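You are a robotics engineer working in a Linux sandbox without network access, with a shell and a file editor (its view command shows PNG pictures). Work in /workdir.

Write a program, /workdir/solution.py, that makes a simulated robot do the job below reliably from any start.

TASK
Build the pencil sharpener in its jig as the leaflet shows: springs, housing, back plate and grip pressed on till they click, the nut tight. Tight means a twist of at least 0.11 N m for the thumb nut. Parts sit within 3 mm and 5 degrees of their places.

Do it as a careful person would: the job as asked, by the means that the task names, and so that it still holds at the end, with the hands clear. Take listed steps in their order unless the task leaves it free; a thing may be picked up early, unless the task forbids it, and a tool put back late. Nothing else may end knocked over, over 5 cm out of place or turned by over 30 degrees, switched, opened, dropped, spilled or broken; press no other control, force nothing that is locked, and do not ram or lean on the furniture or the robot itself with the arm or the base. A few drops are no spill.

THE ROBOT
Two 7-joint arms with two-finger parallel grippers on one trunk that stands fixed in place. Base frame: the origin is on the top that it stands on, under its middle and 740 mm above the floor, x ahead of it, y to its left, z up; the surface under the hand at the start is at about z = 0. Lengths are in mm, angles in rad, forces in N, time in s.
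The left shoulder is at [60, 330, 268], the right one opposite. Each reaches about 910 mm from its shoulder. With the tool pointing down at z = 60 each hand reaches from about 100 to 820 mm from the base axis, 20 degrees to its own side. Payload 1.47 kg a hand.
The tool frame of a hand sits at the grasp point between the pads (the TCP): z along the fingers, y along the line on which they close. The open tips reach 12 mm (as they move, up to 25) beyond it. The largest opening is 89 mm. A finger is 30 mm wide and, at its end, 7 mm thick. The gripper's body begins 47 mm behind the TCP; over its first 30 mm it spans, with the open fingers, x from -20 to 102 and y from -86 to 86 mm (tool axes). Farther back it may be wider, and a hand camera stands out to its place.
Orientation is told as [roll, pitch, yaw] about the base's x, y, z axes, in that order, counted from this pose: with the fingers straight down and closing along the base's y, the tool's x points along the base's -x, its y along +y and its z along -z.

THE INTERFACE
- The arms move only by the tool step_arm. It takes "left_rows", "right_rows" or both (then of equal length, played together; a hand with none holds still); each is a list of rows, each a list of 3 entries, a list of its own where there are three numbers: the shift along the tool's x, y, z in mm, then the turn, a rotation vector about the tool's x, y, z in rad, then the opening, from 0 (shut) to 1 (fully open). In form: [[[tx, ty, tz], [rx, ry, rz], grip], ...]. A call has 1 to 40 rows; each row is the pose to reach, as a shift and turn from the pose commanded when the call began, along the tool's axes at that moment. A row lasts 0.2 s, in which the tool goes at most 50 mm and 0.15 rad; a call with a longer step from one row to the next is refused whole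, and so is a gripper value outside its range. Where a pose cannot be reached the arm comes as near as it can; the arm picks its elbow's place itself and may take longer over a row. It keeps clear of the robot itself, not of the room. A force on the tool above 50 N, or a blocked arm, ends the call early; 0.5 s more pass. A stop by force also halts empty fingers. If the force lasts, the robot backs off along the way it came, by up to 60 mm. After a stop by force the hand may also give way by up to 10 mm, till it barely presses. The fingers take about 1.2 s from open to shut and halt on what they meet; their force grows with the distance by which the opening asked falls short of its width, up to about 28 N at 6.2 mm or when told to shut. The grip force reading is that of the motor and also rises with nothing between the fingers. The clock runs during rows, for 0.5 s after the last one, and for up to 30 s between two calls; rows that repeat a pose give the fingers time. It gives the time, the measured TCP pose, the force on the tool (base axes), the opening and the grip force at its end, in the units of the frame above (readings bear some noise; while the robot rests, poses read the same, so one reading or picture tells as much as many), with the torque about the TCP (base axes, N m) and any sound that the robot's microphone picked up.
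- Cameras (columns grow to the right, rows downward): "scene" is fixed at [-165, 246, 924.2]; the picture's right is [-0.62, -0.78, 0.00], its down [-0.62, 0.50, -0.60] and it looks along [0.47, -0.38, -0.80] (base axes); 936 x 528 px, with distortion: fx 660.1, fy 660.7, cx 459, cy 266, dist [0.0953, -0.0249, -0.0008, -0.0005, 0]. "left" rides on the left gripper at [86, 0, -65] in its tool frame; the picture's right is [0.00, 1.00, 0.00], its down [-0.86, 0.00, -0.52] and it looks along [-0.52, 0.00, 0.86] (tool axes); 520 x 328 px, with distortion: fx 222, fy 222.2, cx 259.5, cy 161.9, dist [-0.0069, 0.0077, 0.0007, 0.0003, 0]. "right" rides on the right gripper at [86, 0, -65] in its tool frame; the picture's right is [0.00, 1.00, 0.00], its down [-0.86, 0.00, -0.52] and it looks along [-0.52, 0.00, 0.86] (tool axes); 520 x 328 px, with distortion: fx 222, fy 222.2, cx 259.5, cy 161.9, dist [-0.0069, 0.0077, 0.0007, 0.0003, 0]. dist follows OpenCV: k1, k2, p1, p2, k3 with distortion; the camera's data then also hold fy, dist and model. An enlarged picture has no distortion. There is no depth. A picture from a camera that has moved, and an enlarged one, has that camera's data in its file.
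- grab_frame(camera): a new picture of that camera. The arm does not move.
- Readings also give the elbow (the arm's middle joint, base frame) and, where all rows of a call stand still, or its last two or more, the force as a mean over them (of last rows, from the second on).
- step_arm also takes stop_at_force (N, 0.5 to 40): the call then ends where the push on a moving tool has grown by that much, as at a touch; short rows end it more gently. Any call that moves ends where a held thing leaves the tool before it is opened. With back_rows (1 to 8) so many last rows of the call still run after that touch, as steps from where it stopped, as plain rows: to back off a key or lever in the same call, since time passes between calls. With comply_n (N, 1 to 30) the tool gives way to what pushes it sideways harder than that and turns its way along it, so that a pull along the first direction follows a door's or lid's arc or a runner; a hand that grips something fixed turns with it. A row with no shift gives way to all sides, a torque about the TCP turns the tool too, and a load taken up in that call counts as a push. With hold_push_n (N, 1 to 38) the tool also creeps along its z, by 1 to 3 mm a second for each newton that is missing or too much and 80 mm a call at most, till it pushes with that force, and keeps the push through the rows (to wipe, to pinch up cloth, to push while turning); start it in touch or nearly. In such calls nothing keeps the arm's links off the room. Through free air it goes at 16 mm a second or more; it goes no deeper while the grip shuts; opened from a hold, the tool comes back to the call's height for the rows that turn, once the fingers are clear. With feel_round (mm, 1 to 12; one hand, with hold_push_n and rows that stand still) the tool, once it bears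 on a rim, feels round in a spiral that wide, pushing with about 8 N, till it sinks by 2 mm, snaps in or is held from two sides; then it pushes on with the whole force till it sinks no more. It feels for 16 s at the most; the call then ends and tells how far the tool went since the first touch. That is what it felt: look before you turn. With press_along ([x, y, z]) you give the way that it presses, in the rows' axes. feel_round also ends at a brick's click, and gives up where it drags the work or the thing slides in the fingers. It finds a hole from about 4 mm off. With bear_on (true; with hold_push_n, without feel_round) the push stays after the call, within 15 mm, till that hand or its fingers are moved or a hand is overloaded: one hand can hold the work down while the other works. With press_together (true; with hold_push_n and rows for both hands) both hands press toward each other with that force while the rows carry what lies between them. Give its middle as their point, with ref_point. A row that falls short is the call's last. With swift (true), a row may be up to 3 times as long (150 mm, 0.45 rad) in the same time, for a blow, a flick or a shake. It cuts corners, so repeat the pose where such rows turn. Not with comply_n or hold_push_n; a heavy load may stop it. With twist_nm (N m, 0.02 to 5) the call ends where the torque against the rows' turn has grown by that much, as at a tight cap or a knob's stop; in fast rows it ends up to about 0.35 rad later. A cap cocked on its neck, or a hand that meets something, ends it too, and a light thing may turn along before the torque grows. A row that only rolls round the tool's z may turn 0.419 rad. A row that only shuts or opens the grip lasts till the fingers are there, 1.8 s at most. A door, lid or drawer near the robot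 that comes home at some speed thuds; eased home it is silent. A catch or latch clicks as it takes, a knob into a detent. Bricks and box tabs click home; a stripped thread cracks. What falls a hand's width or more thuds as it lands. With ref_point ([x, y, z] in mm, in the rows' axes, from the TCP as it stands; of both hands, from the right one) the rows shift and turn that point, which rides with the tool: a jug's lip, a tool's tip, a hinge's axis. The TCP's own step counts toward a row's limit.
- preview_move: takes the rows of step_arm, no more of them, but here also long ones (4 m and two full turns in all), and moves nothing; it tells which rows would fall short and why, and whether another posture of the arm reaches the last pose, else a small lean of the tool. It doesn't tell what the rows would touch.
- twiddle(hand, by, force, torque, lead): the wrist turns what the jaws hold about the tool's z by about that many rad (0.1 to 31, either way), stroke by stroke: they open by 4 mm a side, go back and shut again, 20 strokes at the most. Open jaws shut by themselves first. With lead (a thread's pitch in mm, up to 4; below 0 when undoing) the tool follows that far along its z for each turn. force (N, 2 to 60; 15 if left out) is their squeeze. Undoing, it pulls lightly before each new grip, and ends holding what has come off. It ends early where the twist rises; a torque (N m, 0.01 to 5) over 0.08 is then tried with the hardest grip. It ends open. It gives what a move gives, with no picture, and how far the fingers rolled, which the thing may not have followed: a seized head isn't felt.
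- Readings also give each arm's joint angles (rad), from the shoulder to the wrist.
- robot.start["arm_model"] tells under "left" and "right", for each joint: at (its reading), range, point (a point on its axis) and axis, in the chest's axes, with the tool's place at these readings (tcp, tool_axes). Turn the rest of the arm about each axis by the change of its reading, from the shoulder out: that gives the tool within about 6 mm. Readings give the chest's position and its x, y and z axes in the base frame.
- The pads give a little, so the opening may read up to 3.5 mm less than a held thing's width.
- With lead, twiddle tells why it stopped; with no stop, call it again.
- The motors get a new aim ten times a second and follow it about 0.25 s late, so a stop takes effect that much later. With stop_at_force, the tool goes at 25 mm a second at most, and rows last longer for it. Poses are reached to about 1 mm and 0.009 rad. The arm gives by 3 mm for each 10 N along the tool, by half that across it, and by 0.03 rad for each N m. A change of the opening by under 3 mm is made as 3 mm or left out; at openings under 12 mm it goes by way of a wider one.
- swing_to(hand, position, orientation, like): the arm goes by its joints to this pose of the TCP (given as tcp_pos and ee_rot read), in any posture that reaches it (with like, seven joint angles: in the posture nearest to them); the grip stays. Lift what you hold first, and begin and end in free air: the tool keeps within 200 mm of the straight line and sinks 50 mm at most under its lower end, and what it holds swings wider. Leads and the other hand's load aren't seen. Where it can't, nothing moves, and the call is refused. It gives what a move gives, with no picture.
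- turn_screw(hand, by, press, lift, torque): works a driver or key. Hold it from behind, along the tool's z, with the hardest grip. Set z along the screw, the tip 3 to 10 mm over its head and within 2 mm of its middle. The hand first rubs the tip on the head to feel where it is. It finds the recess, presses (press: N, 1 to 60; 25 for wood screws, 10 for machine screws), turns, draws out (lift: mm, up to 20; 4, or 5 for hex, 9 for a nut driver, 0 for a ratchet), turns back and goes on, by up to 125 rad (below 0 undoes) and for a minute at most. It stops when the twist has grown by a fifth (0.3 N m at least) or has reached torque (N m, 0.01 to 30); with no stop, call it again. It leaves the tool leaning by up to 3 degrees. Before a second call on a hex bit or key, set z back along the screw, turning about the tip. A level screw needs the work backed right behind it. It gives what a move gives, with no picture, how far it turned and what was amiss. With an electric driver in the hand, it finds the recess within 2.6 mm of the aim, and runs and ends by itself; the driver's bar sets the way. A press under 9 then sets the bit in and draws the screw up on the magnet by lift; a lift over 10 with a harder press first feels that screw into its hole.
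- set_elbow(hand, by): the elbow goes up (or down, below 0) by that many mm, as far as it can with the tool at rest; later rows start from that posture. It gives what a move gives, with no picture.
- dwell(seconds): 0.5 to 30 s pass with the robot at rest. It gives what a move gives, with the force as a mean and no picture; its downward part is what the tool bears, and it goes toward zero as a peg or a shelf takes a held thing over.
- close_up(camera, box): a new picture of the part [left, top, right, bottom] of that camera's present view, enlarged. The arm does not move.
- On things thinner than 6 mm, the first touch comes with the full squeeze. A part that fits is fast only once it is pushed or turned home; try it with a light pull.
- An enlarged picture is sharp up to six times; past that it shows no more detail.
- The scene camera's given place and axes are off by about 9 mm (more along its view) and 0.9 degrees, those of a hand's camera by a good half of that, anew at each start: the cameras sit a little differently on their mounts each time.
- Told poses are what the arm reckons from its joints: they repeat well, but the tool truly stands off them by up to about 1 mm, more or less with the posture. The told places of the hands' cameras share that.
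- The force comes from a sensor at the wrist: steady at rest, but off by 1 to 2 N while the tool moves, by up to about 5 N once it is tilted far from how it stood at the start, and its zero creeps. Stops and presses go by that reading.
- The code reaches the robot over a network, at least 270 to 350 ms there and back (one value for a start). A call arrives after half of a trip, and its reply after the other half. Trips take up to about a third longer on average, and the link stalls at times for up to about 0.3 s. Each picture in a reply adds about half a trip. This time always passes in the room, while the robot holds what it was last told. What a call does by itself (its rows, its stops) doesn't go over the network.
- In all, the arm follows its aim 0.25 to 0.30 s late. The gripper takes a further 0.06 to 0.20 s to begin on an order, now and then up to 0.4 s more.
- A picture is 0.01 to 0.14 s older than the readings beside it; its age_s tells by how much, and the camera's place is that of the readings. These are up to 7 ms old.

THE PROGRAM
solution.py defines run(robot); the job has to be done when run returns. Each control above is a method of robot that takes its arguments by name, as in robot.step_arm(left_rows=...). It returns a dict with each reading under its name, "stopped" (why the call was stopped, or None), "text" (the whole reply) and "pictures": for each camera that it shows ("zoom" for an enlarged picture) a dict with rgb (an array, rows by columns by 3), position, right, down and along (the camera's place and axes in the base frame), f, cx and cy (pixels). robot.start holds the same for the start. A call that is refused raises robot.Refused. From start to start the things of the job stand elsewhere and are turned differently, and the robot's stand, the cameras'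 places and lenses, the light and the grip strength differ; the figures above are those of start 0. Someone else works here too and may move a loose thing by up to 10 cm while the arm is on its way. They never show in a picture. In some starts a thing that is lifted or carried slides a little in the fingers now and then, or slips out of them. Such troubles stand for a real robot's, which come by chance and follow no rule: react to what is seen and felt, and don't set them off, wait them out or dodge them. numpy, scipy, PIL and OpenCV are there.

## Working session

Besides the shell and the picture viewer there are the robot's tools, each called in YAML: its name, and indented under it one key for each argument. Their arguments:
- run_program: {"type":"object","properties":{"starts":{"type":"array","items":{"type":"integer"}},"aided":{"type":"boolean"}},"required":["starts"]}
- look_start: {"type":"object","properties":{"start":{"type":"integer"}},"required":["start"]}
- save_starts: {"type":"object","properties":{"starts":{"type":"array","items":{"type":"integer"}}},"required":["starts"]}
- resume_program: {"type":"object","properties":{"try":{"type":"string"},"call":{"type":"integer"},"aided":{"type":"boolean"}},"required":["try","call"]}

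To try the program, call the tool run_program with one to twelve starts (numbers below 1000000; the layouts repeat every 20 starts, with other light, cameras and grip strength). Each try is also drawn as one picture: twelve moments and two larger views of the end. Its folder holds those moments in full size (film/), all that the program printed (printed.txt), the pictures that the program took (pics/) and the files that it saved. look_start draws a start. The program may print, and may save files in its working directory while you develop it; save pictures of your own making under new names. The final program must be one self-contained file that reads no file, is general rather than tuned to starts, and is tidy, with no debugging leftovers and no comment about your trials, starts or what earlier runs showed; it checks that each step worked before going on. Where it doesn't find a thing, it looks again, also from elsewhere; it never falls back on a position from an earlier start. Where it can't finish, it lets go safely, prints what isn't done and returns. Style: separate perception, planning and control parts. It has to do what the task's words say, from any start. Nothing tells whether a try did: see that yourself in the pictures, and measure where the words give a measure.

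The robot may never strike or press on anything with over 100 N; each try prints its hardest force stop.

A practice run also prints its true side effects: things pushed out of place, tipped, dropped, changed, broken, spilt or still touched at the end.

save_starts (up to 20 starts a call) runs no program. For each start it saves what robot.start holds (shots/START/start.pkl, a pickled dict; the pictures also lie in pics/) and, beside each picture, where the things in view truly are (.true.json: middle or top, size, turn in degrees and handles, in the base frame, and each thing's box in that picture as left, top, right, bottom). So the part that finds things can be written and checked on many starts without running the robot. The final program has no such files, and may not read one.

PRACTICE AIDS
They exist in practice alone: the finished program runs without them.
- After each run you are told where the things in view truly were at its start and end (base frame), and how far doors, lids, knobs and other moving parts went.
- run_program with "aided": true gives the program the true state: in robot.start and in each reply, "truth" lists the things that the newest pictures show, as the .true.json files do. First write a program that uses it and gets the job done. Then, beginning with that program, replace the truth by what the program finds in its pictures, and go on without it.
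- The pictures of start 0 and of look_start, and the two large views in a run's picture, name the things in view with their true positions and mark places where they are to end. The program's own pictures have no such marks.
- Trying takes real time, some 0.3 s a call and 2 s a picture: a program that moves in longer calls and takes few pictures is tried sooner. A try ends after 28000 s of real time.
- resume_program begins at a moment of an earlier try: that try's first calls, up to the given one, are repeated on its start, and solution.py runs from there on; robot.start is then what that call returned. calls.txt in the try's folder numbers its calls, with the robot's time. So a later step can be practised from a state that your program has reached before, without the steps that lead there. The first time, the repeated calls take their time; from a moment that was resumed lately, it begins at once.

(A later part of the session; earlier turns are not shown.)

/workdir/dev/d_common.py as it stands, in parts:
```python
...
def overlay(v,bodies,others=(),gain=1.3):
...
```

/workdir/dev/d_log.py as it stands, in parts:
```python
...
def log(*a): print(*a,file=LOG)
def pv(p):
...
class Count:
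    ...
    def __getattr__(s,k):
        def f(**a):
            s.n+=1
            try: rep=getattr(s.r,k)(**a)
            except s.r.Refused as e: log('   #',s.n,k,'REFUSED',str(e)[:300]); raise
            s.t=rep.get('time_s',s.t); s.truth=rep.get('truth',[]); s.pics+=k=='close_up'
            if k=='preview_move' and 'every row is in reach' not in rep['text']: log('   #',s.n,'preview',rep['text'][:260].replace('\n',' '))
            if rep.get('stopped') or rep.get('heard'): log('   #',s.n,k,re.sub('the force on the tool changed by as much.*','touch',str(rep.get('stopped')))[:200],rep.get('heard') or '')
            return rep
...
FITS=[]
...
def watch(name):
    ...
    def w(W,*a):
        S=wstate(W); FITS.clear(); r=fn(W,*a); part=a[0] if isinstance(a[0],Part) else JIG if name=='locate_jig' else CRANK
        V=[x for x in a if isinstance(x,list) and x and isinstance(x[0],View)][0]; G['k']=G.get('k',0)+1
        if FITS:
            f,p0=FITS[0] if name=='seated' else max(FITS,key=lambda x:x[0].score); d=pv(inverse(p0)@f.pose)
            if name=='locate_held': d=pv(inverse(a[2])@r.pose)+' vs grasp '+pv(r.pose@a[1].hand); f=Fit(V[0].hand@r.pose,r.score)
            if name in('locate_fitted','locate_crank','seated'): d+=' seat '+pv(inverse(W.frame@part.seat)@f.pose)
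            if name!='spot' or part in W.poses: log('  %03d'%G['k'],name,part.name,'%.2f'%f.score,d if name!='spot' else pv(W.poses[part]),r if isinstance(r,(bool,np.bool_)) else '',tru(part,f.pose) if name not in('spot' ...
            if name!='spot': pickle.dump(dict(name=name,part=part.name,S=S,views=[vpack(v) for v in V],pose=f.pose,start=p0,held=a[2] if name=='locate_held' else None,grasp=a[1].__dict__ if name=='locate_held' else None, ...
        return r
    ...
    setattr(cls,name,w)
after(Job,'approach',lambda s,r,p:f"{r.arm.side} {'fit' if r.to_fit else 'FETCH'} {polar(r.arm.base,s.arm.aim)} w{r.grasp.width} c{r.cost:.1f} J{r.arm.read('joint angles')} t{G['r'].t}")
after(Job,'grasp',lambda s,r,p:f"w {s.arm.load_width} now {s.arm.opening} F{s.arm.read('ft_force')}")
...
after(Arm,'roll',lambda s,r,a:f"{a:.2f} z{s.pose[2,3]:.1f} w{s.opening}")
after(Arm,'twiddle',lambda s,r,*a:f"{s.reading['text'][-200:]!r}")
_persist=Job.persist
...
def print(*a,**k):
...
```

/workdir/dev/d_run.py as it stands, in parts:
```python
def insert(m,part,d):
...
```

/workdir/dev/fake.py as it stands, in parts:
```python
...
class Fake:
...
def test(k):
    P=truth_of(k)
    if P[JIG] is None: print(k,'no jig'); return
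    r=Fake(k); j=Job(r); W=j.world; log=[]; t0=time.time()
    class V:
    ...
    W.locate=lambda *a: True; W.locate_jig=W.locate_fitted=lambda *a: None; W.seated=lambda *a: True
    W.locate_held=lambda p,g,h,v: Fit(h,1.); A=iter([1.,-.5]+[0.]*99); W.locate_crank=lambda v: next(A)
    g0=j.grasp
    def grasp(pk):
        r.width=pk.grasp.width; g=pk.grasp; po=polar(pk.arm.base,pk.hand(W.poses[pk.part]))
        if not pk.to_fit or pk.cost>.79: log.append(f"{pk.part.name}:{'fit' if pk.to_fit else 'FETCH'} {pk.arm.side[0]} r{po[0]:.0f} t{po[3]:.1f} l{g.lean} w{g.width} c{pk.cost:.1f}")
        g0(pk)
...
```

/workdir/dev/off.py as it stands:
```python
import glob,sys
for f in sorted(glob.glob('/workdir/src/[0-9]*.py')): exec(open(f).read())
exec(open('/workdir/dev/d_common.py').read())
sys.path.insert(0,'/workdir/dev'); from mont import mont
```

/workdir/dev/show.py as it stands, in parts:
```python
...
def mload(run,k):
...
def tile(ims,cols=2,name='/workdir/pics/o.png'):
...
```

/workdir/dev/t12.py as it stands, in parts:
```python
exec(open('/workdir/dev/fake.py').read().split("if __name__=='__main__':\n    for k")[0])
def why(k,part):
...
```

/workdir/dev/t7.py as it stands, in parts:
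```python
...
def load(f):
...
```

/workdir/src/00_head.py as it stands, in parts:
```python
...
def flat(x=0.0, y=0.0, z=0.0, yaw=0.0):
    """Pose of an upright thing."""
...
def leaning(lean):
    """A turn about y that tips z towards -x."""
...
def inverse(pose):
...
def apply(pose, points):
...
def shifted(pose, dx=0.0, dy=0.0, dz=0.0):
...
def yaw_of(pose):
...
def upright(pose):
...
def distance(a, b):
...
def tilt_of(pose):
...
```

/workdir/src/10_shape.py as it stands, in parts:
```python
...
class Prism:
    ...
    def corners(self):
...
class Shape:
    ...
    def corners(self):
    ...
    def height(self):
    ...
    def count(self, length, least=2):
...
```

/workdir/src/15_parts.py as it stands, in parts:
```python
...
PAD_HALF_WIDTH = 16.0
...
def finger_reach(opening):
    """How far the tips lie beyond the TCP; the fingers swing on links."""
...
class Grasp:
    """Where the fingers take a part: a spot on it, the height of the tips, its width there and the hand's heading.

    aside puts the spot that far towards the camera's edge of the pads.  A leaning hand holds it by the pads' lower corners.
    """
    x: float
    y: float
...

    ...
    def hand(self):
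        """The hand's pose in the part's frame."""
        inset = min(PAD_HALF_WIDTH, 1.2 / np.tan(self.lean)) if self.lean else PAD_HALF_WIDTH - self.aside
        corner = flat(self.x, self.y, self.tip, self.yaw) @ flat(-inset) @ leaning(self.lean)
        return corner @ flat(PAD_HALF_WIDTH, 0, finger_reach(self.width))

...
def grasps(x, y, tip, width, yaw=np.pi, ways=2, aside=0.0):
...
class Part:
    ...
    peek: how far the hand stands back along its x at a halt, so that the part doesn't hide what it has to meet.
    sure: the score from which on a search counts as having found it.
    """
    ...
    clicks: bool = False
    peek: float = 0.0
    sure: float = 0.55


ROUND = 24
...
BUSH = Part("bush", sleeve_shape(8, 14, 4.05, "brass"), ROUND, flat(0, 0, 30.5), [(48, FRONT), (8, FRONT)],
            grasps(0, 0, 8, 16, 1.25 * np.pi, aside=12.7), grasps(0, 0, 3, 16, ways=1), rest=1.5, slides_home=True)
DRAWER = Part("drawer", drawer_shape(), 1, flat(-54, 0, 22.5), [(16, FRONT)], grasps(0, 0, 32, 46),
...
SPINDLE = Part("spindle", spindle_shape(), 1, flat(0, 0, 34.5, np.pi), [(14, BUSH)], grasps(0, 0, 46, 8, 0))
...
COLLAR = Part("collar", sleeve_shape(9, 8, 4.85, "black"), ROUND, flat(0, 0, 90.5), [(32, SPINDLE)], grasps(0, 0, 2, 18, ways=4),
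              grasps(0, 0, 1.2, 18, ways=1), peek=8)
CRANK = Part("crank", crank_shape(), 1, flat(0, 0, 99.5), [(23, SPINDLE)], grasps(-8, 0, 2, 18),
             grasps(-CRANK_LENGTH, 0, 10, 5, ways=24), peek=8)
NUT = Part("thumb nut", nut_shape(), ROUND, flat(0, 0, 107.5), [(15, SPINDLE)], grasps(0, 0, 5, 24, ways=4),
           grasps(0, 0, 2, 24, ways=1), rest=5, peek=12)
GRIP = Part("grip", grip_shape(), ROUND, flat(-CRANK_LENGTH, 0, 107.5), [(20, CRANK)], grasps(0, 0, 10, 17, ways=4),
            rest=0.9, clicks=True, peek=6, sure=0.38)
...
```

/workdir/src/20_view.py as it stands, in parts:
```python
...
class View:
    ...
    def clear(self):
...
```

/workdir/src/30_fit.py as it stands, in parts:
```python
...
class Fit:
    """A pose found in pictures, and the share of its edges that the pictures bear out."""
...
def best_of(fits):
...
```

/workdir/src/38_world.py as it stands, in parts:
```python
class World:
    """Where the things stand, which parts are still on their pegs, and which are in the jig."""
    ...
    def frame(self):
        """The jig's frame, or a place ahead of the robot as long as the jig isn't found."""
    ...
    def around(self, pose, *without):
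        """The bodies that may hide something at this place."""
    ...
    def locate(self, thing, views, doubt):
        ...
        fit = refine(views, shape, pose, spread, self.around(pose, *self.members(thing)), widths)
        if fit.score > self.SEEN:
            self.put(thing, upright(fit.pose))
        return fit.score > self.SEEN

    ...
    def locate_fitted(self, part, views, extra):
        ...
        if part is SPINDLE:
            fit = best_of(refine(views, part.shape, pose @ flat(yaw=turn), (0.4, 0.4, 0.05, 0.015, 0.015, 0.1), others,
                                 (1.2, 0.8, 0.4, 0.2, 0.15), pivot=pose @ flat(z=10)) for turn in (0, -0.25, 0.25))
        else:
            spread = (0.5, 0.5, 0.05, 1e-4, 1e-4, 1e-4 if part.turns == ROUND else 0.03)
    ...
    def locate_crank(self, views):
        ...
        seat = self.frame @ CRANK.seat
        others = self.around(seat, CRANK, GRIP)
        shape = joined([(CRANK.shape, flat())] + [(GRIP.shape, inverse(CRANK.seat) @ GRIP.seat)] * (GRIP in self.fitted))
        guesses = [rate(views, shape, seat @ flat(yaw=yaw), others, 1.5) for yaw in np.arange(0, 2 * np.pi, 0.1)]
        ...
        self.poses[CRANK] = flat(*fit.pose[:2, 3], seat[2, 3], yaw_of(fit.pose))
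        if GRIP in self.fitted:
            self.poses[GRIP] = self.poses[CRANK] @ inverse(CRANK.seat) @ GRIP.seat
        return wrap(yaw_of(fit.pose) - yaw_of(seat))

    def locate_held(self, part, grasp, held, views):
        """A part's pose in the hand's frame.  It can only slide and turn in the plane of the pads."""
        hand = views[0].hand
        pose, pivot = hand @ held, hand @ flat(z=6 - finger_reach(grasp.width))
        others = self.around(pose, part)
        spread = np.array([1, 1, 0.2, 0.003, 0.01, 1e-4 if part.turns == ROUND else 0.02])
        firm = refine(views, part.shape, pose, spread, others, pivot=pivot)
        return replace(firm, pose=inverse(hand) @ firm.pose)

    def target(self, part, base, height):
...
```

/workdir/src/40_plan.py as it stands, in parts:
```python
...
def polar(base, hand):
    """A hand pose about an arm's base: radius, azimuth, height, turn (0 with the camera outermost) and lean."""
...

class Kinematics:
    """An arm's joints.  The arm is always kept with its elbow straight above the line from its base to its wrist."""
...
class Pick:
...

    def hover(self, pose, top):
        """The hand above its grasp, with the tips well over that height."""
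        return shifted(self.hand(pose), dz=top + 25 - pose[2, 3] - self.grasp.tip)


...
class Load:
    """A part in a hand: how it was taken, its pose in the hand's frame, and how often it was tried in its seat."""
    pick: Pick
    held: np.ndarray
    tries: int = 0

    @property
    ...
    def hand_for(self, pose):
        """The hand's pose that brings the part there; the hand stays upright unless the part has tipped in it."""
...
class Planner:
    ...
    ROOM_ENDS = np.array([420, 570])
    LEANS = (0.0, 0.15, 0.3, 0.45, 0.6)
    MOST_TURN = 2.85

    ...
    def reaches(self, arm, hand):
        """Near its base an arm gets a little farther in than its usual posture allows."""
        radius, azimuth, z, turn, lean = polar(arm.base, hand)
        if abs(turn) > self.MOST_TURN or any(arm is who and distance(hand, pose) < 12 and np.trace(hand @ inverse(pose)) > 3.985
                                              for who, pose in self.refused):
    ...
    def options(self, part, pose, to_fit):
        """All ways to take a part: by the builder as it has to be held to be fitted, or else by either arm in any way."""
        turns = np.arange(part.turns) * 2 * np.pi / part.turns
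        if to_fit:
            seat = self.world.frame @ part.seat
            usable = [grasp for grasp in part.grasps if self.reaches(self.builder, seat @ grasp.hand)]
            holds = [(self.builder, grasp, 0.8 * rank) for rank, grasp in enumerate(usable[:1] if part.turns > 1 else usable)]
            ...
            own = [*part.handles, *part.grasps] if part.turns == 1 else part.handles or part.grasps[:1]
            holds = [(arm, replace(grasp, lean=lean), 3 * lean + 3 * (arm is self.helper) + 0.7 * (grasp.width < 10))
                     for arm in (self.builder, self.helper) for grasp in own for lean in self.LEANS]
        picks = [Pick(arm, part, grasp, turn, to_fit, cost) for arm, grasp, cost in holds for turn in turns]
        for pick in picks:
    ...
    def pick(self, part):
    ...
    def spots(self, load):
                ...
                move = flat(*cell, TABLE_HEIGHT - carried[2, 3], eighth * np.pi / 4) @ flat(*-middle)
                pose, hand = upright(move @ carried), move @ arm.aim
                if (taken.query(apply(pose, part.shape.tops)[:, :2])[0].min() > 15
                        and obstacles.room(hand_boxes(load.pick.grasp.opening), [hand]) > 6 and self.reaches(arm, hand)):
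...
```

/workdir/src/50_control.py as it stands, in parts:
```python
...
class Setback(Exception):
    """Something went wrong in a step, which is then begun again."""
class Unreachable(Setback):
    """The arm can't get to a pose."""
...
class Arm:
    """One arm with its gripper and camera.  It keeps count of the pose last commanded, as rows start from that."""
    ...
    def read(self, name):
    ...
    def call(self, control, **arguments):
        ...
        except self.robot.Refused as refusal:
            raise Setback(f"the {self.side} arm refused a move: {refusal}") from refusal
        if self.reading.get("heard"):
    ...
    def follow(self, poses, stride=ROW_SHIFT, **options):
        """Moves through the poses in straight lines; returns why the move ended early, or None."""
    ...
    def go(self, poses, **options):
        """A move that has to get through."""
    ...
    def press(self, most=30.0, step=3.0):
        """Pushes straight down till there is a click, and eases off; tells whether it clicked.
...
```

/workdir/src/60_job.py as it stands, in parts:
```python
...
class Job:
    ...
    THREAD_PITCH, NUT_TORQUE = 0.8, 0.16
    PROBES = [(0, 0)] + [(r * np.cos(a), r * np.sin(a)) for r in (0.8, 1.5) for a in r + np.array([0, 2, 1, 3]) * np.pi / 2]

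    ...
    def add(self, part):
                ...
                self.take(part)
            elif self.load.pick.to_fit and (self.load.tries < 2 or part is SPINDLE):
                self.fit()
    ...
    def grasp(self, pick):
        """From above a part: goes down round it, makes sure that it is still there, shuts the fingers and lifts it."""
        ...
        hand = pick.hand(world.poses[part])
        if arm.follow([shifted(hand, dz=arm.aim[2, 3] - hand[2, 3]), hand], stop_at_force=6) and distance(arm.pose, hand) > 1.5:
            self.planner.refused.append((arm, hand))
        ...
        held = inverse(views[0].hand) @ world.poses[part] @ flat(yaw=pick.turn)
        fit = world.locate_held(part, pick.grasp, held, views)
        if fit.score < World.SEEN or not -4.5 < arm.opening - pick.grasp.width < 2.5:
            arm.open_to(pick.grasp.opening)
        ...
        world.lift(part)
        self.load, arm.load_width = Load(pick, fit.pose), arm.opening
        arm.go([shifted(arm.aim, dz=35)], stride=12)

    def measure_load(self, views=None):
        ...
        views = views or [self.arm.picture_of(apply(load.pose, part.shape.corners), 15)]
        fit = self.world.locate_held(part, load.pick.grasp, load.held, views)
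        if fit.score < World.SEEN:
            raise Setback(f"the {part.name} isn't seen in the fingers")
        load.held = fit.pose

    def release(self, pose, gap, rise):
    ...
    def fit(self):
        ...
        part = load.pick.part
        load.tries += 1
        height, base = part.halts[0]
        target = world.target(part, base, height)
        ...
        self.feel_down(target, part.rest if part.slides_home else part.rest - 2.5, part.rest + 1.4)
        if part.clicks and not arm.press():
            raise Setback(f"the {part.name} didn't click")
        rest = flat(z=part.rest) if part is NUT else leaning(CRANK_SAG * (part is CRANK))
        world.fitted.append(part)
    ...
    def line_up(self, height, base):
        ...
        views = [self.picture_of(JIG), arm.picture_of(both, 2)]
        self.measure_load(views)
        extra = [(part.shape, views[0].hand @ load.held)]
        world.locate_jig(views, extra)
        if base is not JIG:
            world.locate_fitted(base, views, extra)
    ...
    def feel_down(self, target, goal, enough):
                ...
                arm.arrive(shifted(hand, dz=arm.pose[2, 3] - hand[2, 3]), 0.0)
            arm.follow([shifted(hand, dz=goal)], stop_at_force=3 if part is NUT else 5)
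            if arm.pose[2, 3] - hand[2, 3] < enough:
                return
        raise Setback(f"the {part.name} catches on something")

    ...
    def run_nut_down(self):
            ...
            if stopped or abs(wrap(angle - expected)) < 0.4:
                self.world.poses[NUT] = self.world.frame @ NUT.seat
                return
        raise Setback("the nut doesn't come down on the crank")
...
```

```bash
cd /workdir
cat > dev/rep.py <<'EOF'
def rep(f,*pairs):
    p='/workdir/src/'+f if '/' not in f else f; s=open(p).read()
    for a,b in zip(pairs[::2],pairs[1::2]):
        assert s.count(a)==1,(s.count(a),a)
        s=s.replace(a,b)
    open(p,'w').write(s)
EOF
python - <<'EOF'
import sys; sys.path.insert(0,'dev')
from rep import rep
rep('15_parts.py',
'''    aside puts the spot that far towards the camera's edge of the pads.  A leaning hand holds it by the pads' lower corners.
''','''    aside puts the spot that far towards the camera's edge of the pads.  A leaning hand's tips are lowest at that edge.
''',
'''        inset = min(PAD_HALF_WIDTH, 1.2 / np.tan(self.lean)) if self.lean else PAD_HALF_WIDTH - self.aside
        corner = flat(self.x, self.y, self.tip, self.yaw) @ flat(-inset) @ leaning(self.lean)
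''','''        corner = flat(self.x, self.y, self.tip, self.yaw) @ flat(self.aside - PAD_HALF_WIDTH) @ leaning(self.lean)
''',
'''    sure: the score''','''    touch: the force at which its last descent is stopped.
    sure: the score''',
'''    peek: float = 0.0
''','''    peek: float = 0.0
    touch: float = 5.0
''',
"rest=1.5, slides_home=True)","rest=1.5, slides_home=True, touch=1.5)",
"grasps(0, 0, 1.2, 18, ways=1)","grasps(0, 0, 0.6, 18, ways=1)",
"rest=5, peek=12)","rest=5, peek=12, touch=3)")
rep('38_world.py',
'''            fit = best_of(refine(views, part.shape, pose @ flat(yaw=turn), (0.4, 0.4, 0.05, 0.015, 0.015, 0.1), others,
                                 (1.2, 0.8, 0.4, 0.2, 0.15), pivot=pose @ flat(z=10)) for turn in (0, -0.25, 0.25))
''','''            fit, *turned = (refine(views, part.shape, pose @ flat(yaw=turn), (0.4, 0.4, 0.05, 0.015, 0.015, 0.1), others,
                                   (1.2, 0.8, 0.4, 0.2, 0.15), pivot=pose @ flat(z=10)) for turn in (0, -0.25, 0.25))
            fit = best_of(turned) if best_of(turned).score > fit.score + 0.02 else fit
''',
'''        if fit.score > self.SEEN:
            self.poses[part] = fit.pose
''','''        if fit.score > 0.9 * part.sure:
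            self.poses[part] = fit.pose
''',
'''        if GRIP in self.fitted:
            self.poses[GRIP] = self.poses[CRANK] @ inverse(CRANK.seat) @ GRIP.seat
''','''        self.poses.update({part: self.poses[CRANK] @ inverse(CRANK.seat) @ part.seat for part in (NUT, GRIP) if part in self.fitted})
''',
"others = self.around(seat, CRANK, GRIP)\n","others = self.around(seat, CRANK, GRIP)\n",
'''        """A part's pose in the hand's frame.  It can only slide and turn in the plane of the pads."""
        hand = views[0].hand
        pose, pivot = hand @ held, hand @ flat(z=6 - finger_reach(grasp.width))
        others = self.around(pose, part)
        spread = np.array([1, 1, 0.2, 0.003, 0.01, 1e-4 if part.turns == ROUND else 0.02])
        firm = refine(views, part.shape, pose, spread, others, pivot=pivot)
        return replace(firm, pose=inverse(hand) @ firm.pose)
''','''        """A part's pose in the hand's frame, and whether it has slid from how it was held.  It slides in the plane of the pads."""
        hand = views[0].hand
        pose, pivot = hand @ held, hand @ flat(-grasp.aside, 0, 6 - finger_reach(grasp.width))
        others, twist = self.around(pose, part), 1e-4 if part.turns == ROUND else 0.02
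        firm = refine(views, part.shape, pose, (1, 1, 0.2, 0.003, 0.01, twist), others, pivot=pivot)
        loose = best_of(refine(views, part.shape, pivot @ flat(z=drop) @ leaning(tip) @ inverse(pivot) @ pose,
                               (3, 1, 3, 0.003, 0.12, 5 * twist), others, (2, 1.2, 0.8, 0.4, 0.2, 0.2), pivot)
                        for drop, tip in product((0, -5), (0, -0.2, 0.2)))
        slid = loose.score > firm.score + 0.08
        fit = loose if slid else firm
        return replace(fit, pose=inverse(hand) @ fit.pose), slid
''')
rep('40_plan.py',
'''    def hover(self, pose, top):
        """The hand above its grasp, with the tips well over that height."""
        return shifted(self.hand(pose), dz=top + 25 - pose[2, 3] - self.grasp.tip)
''','''    def hover(self, pose, top):
        """The hand drawn back from its grasp, with the tips well over that height."""
        return drawn_back(self.hand(pose), top + 25 - pose[2, 3] - self.grasp.tip)
''',
'''class Kinematics:''','''def drawn_back(hand, height):
    return hand @ flat(z=height / hand[2, 2])


class Kinematics:''',
'''    """A part in a hand: how it was taken, its pose in the hand's frame, and how often it was tried in its seat."""
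    pick: Pick
    held: np.ndarray
    tries: int = 0
''','''    """A part in a hand: how it was taken, its pose in the hand's frame then and now, and how often it was tried in its seat."""
    pick: Pick
    taken: np.ndarray
    held: np.ndarray
    tries: int = 0

    @property
    def ready(self):
        """Whether the part is held as it has to be to be fitted.  The spindle can't be set down and taken again."""
        slide = self.held @ self.pick.grasp.hand
        spot = inverse(self.pick.grasp.hand) @ flat(self.pick.grasp.x, self.pick.grasp.y, self.pick.grasp.tip)
        askew = tilt_of(slide) > 0.1 or distance(slide @ spot, spot) > 3.5
        return self.pick.part is SPINDLE or (self.pick.to_fit and self.tries < 2 and not askew)
''',
"    LEANS = (0.0, 0.15, 0.3, 0.45, 0.6)\n",
"    LEANS_AND_ASIDES = [(0.0, 0), (0.15, 8), (0.3, 12), (0.45, 13), (0.6, 14), (0.3, 7), (0.36, 4), (0.4, 1)]\n",
'''        """Near its base an arm gets a little farther in than its usual posture allows."""
        radius, azimuth, z, turn, lean = polar(arm.base, hand)
''','''        """Near its base an arm gets a little farther in than its usual posture allows; the finger tips are kept off the bases."""
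        radius, azimuth, z, turn, lean = polar(arm.base, hand)
        tips = apply(hand, list(product((-16, 16), (-15, 15), [-24])))
        if min(np.linalg.norm(tips - (*each.base, 58), axis=1).min() for each in self.parked) < 82:
            return False
''',
'''        turns = np.arange(part.turns) * 2 * np.pi / part.turns
''','''        turns = np.arange(part.turns) * 2 * np.pi / part.turns
        if part.turns == ROUND:
            turns += polar(self.builder.base, pose)[1] - yaw_of(pose)
''',
'''            holds = [(arm, replace(grasp, lean=lean), 3 * lean + 3 * (arm is self.helper) + 0.7 * (grasp.width < 10))
                     for arm in (self.builder, self.helper) for grasp in own for lean in self.LEANS]
''','''            holds = [(arm, replace(grasp, lean=lean, aside=aside), 0.7 * (grasp.width < 10) + 3 * (arm is self.helper)
                      + 3 * lean + max(0.0, (PAD_HALF_WIDTH - aside) * np.tan(lean) - 1.5) / 2)
                     for arm in (self.builder, self.helper) for grasp in own for lean, aside in self.LEANS_AND_ASIDES]
''',
'''                pose, hand = upright(move @ carried), move @ arm.aim
''','''                pose = upright(move @ carried)
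                hand = load.hand_for(pose)
''')
rep('50_control.py',
'''raise Setback(f"the {self.side} arm refused a move''','''raise Unreachable(f"the {self.side} arm refused a move''')
rep('60_job.py',
'''[(r * np.cos(a), r * np.sin(a)) for r in (0.8, 1.5) for a in r + np.array([0, 2, 1, 3]) * np.pi / 2]''',
'''[(r * np.cos(a), r * np.sin(a)) for r, first in ((0.7, 0), (0.8, 0.8), (1.5, 0.4))
                         for a in first + np.array([0, 2, 1, 3]) * np.pi / 2]''',
"elif self.load.pick.to_fit and (self.load.tries < 2 or part is SPINDLE):","elif self.load.ready:",
'''        if arm.follow([shifted(hand, dz=arm.aim[2, 3] - hand[2, 3]), hand], stop_at_force=6)''',
'''        if arm.follow([drawn_back(hand, arm.aim[2, 3] - hand[2, 3]), hand], stop_at_force=6)''',
'''        fit = world.locate_held(part, pick.grasp, held, views)
        if fit.score < World.SEEN or not -4.5''','''        fit, slid = world.locate_held(part, pick.grasp, held, views)
        if fit.score < World.SEEN or not -5''',
'''Load(pick, fit.pose), arm.opening
        arm.go([shifted(arm.aim, dz=35)], stride=12)
''','''Load(pick, fit.pose if slid else held, fit.pose), arm.opening
        arm.go([drawn_back(arm.aim, 35)], stride=12)
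''',
'''        fit = self.world.locate_held(part, load.pick.grasp, load.held, views)
        if fit.score < World.SEEN:
            raise Setback(f"the {part.name} isn't seen in the fingers")
        load.held = fit.pose
''','''        fit, slid = self.world.locate_held(part, load.pick.grasp, load.taken, views)
        if fit.score < World.SEEN:
            raise Setback(f"the {part.name} isn't seen in the fingers")
        load.taken, load.held = fit.pose if slid else load.taken, fit.pose
''',
'''        self.measure_load(views)
        extra''','''        self.measure_load(views)
        if not load.ready:
            raise Setback(f"the {part.name} has slid in the fingers")
        extra''',
'''        load.tries += 1
        height, base''','''        height, base''',
'''            arm.follow([shifted(hand, dz=goal)], stop_at_force=3 if part is NUT else 5)
            if arm.pose[2, 3] - hand[2, 3] < enough:
                return
        raise''','''            gently = part.touch < 2 and arm.aim[2, 3] - hand[2, 3] < goal + 12
            arm.follow([shifted(hand, dz=goal)], 0.4 if gently else Arm.ROW_SHIFT, stop_at_force=part.touch if gently else max(part.touch, 3))
            if arm.pose[2, 3] - hand[2, 3] < enough:
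                return
        load.tries += 1
        raise''',
'''        if part.clicks and not arm.press():
            raise''','''        if part.clicks and not arm.press():
            load.tries += 1
            raise''',
'''                self.world.poses[NUT] = self.world.frame @ NUT.seat
''','')
rep('/workdir/dev/d_log.py',
"if name=='locate_held': d=pv(inverse(a[2])@r.pose)+' vs grasp '+pv(r.pose@a[1].hand); f=Fit(V[0].hand@r.pose,r.score)",
"if name=='locate_held': d='(firm %.2f loose %.2f) '%(FITS[0][0].score,max(x[0].score for x in FITS[1:]))+('SLID ' if r[1] else '')+pv(r[0].pose@a[1].hand); f=Fit(V[0].hand@r[0].pose,r[0].score)",
"f,p0=FITS[0] if name=='seated' else max(FITS,key=lambda x:x[0].score); d=pv(inverse(p0)@f.pose)",
"f,p0=FITS[0] if name=='seated' else max(FITS,key=lambda x:x[0].score); d=pv(inverse(p0)@f.pose)\n            if name=='locate_fitted' and part is SPINDLE: f=Fit(W.poses[part],f.score)",
"""            if rep.get('stopped') or rep.get('heard'): log('   #',s.n,k,re.sub('the force on the tool changed by as much.*','touch',str(rep.get('stopped')))[:200],rep.get('heard') or '')""",
"""            if rep.get('stopped') or rep.get('heard'): log('   #',s.n,k,re.sub('stopped in .*the force on the tool changed by as much.*','touch',str(rep.get('stopped')))[:200],rep.get('heard') or '',rep.get('right_tcp_pos'),'t',s.t)""",
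"""f"{s.reading['text'][-200:]!r}")""","""f"{s.reading['text'].split('fingers rolled')[-1][:90]!r}")""",
"""w{r.grasp.width} c{r.cost:.1f} J{r.arm.read('joint angles')} t""","""w{r.grasp.width} aside{r.grasp.aside} c{r.cost:.1f} t""")
rep('/workdir/dev/fake.py',"Fit(h,1.);","(Fit(h,1.),False);","l{g.lean} w","l{g.lean}/{g.aside} w")
EOF
cat > dev/t13.py <<'EOF'
exec(open('/workdir/dev/show.py').read().split("if __name__")[0])
R=[]; _r=refine
def refine(*a,**k): f=_r(*a,**k); R.append(f); return f
for run in sys.argv[1:]:
    for f in sorted(glob.glob(f'runs/{run}/m/*.pkl')):
        k=int(f[-7:-4]); M=pickle.load(open(f,'rb'))
        if M['name']!='locate_held': continue
        M=mload(run,k); R.clear(); t=time.time(); g=Grasp(**M['grasp']); fit,slid=M['W'].locate_held(M['P'],g,M['held'],M['V']); b=best_of(R[1:])
        if b.score>R[0].score+.035: print(run,k,M['part'],'%.2f %.2f'%(R[0].score,b.score),slid,pv(inverse(M['V'][0].hand@M['held'])@b.pose),'%.1fs'%(time.time()-t))
EOF
(python dev/t13.py 032_start1 032_start12 > /tmp/a.txt &  python dev/t13.py 032_start6 > /tmp/b.txt; wait); cat /tmp/a.txt /tmp/b.txt; python dev/fake.py 5 9 12 > /tmp/a.txt & python dev/fake.py 18 3 7; wait; cat /tmp/a.txt
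```

```text
032_start1 44 spring 1 0.59 0.71 True [-4.48 3.41 0.90 | 0.170 0.169 0.001] 0.2s
032_start1 45 spring 1 0.59 0.73 True [-3.70 3.78 1.28 | 0.176 0.175 0.001] 0.2s
032_start1 46 spring 1 0.53 0.66 True [0.58 -0.47 -1.00 | -0.058 -0.059 -0.000] 0.5s
032_start1 54 spring 2 0.56 0.74 True [-4.02 3.00 1.54 | 0.169 0.169 0.000] 0.2s
032_start1 55 spring 2 0.56 0.71 True [-3.44 2.97 1.71 | 0.173 0.173 0.000] 0.2s
032_start1 56 spring 2 0.56 0.62 False [0.71 -0.90 -0.68 | -0.054 -0.056 -0.000] 0.5s
032_start1 75 drawer 0.42 0.48 False [-0.43 0.51 -1.24 | -0.001 -0.016 -0.004] 0.3s
032_start12 38 spring 1 0.56 0.75 True [-3.76 3.30 1.40 | 0.162 0.164 0.000] 0.3s
032_start12 39 spring 1 0.57 0.75 True [-3.09 2.95 1.77 | 0.162 0.162 0.000] 0.2s
032_start12 40 spring 1 0.56 0.67 True [-0.45 0.42 4.78 | 0.155 0.155 0.000] 0.5s
032_start12 48 spring 2 0.59 0.76 True [-3.61 3.53 1.38 | 0.165 0.165 -0.000] 0.2s
032_start12 49 spring 2 0.56 0.74 True [0.07 -0.07 -1.61 | -0.056 -0.056 0.000] 0.2s
032_start12 50 spring 2 0.52 0.64 True [0.03 -0.02 -1.71 | -0.056 -0.057 0.000] 0.5s
032_start12 62 bush 0.78 0.83 False [-0.42 -0.41 -1.09 | 0.030 -0.029 -0.000] 0.2s
032_start12 69 bush 0.39 0.85 True [-2.67 -2.71 -0.42 | -0.149 0.148 0.001] 0.2s
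032_start12 70 bush 0.46 0.83 True [-2.28 -2.15 -0.70 | -0.138 0.138 0.001] 0.5s
032_start12 73 bush 0.55 0.88 True [-1.87 -1.89 0.79 | -0.156 0.156 0.001] 0.5s
032_start12 82 drawer 0.48 0.59 True [0.31 -0.76 2.84 | -0.003 0.039 0.004] 0.6s
032_start12 91 spindle 0.55 0.62 False [0.27 -0.13 -0.71 | -0.003 0.010 0.162] 0.4s
032_start12 92 spindle 0.64 0.70 False [-0.00 -0.16 -0.50 | -0.007 0.009 0.145] 1.0s
032_start6 42 spring 1 0.56 0.66 True [-3.37 2.31 2.14 | 0.162 0.163 -0.001] 0.2s
032_start6 43 spring 1 0.55 0.65 True [0.38 -0.15 -0.97 | -0.046 -0.047 0.000] 0.2s
032_start6 44 spring 1 0.58 0.63 False [-0.30 0.83 -1.83 | -0.031 -0.033 0.000] 0.4s
032_start6 52 spring 2 0.56 0.70 True [-2.94 1.61 2.37 | 0.160 0.160 -0.001] 0.2s
032_start6 53 spring 2 0.57 0.67 True [0.82 -0.57 -0.62 | -0.049 -0.052 0.000] 0.2s
032_start6 54 spring 2 0.60 0.65 False [-0.28 0.58 -1.44 | -0.025 -0.027 0.000] 0.5s
032_start6 77 drawer 0.50 0.55 False [3.61 -0.35 -4.61 | 0.008 -0.234 0.000] 0.3s
18 calls 426 t 872 cpu 7 | cal6 | chuck:FETCH r r230 t-0.3 l0.0/0 w5 c0.8 | front plate:fit r r449 t-1.2 l0.0/0.0 w58 c1.7 | bush:FETCH r r106 t0.0 l0.3/12 w16 c0.9 | drawer:FETCH r r329 t-1.2 l0.45/13 w46 c1.6 | ring gear:FETCH r r117 t0.4 l0.3/12 w56 c1.0 | collar:FETCH r r97 t0.0 l0.36/4 w18 c2.6
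3 calls 422 t 861 cpu 4 | cal6 | front plate:FETCH r r737 t2.0 l0.15/8 w8 c1.6 | bush:FETCH r r598 t-1.6 l0.15/8 w16 c0.8 | ring gear:fit r r493 t-0.1 l0.0/0.0 w42 c0.9 | cal6 | housing:FETCH l r467 t-1.2 l0.0/0 w58 c3.3 | crank:FETCH l r280 t-2.2 l0.6/14 w5 c6.1
Setback in 'fit the thumb nut': there is no way to take the thumb nut.
Setback in 'fit the thumb nut': there is no way to take the thumb nut.
Setback in 'fit the thumb nut': there is no way to take the thumb nut.
Setback in 'fit the thumb nut': there is no way to take the thumb nut.
Setback in 'fit the thumb nut': there is no way to take the thumb nut.
Setback in 'fit the thumb nut': there is no way to take the thumb nut.
Setback in 'fit the thumb nut': there is no way to take the thumb nut.
7 calls 370 t 752 cpu 6 | cal6 | chuck:FETCH r r373 t0.0 l0.0/0 w5 c0.7 | front plate:fit r r552 t-1.2 l0.0/0.0 w58 c2.1 | ring gear:FETCH r r103 t0.1 l0.3/12 w42 c0.9 | STUCK can't fit the thumb nut | grip:FETCH r r99 t0.0 l0.3/7 w17 c1.5
5 calls 384 t 795 cpu 7 | cal6 | chuck:fit r r324 t-1.0 l0.0/0.0 w46 c0.9 | drawer:fit r r414 t-1.9 l0.0/0.0 w46 c2.1 | ring gear:FETCH r r122 t0.6 l0.3/12 w42 c1.1 | collar:FETCH r r166 t0.0 l0.15/8 w18 c0.4 | crank:FETCH r r162 t-0.6 l0.15/8 w18 c0.6 | thumb nut:FETCH r r99 t0.0 l0.36/4 w24 c2.6
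9 calls 423 t 859 cpu 3 | cal6 | chuck:FETCH r r315 t-1.2 l0.0/0 w5 c1.0 | front plate:FETCH r r477 t0.2 l0.0/0 w8 c0.7 | bush:FETCH r r93 t0.0 l0.36/4 w16 c3.9 | ring gear:FETCH r r130 t-0.1 l0.3/12 w42 c0.9 | collar:FETCH r r134 t0.0 l0.3/12 w18 c0.9
12 calls 432 t 879 cpu 4 | cal6 | chuck:FETCH r r224 t-0.6 l0.0/0 w5 c0.9 | bush:FETCH r r132 t0.0 l0.3/12 w16 c0.9 | ring gear:FETCH r r110 t0.0 l0.3/12 w42 c0.9 | collar:FETCH r r97 t-0.2 l0.4/1 w18 c3.7 | thumb nut:FETCH r r102 t0.0 l0.45/13 w24 c1.4
```

```bash
cd /workdir && python - <<'EOF'
exec(open('/workdir/dev/show.py').read().split("if __name__")[0])
ims=[]
for run,k in(('032_start1',45),('032_start12',40),('032_start12',82)):
    M=mload(run,k); v=M['V'][-1]; g=Grasp(**M['grasp']); fit,slid=M['W'].locate_held(M['P'],g,M['held'],M['V'])
    ims+=[overlay(v,[(M['P'].shape,M['pose'])]),overlay(v,[(M['P'].shape,v.hand@fit.pose)])]
tile(ims)
EOF
```

```text
(no output)
```

View /workdir/pics/o.png

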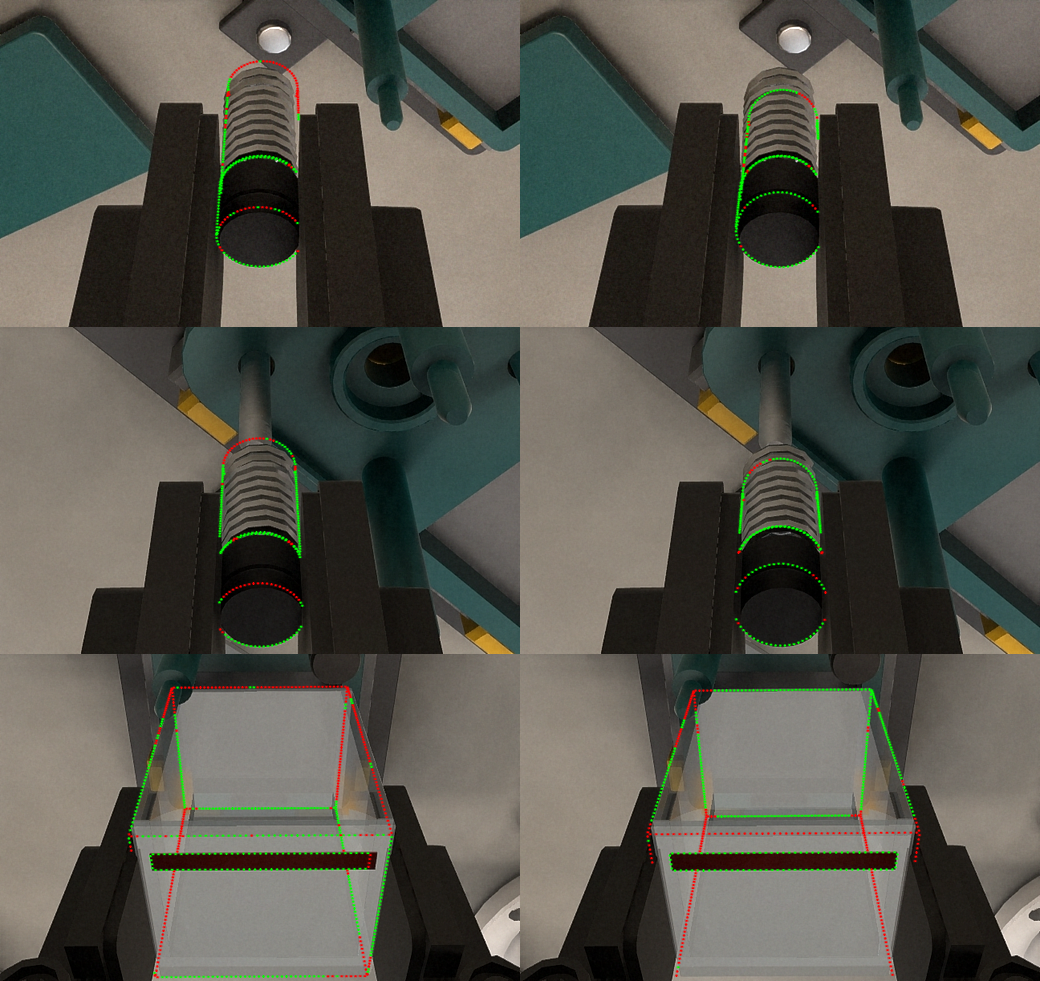

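```bash
cd /workdir && ls && ls src dev runs | head -120 && wc -l src/*.py && cat dev/build.sh && nproc
```

```text
dev
old
pics
runs
shots
solution.py
src
start0
dev:
X8r.npy
ba.py
build.sh
d_cal.py
d_common.py
d_log.py
d_mech.py
d_run.py
d_survey.py
e1.py
e2.py
fake.py
lay.py
maps.py
models_par.py
mont.py
off.py
ortho.py
prof.py
rep.py
show.py
t1.py
t10.py
t11.py
t12.py
t13.py
t2.py
t3.py
t4.py
t5.py
t6.py
t7.py
t8.py
t9.py
x0.py
x1.py

runs:
002_start0
003_start8
004_start0
005_start10
006_start8
007_start8
008_start8
009_start8
010_start8
011_start8
012_start10
013_start8
014_start8
015_start0
015_start1
015_start2
015_start3
015_start4
015_start5
015_start6
015_start7
015_start8
015_start9
016_start0
017_start0
018_start0
019_start0
020_start0
021_start0
022_start0
023_start0
024_start0
025_start0
026_start0
027_start0
028_start0
029_start0
030_start0
030_start12
030_start3
031_start1
031_start13
031_start15
031_start17
031_start18
031_start19
031_start2
031_start3
031_start5
031_start6
031_start7
031_start9
032_start1
032_start12
032_start6
033_start12
034_start12
035_start12
036_start12
037_start12

src:
00_head.py
10_shape.py
15_parts.py
20_view.py
30_fit.py
35_search.py
38_world.py
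40_plan.py
50_control.py
60_job.py
   114 src/00_head.py
   217 src/10_shape.py
   315 src/15_parts.py
   164 src/20_view.py
    80 src/30_fit.py
   152 src/35_search.py
   168 src/38_world.py
   329 src/40_plan.py
   179 src/50_control.py
   416 src/60_job.py
  2134 total
#!/bin/bash
# usage: build.sh [extra dev files appended]
cd /workdir; cat src/[0-9]*.py "$@" > solution.py
2
```

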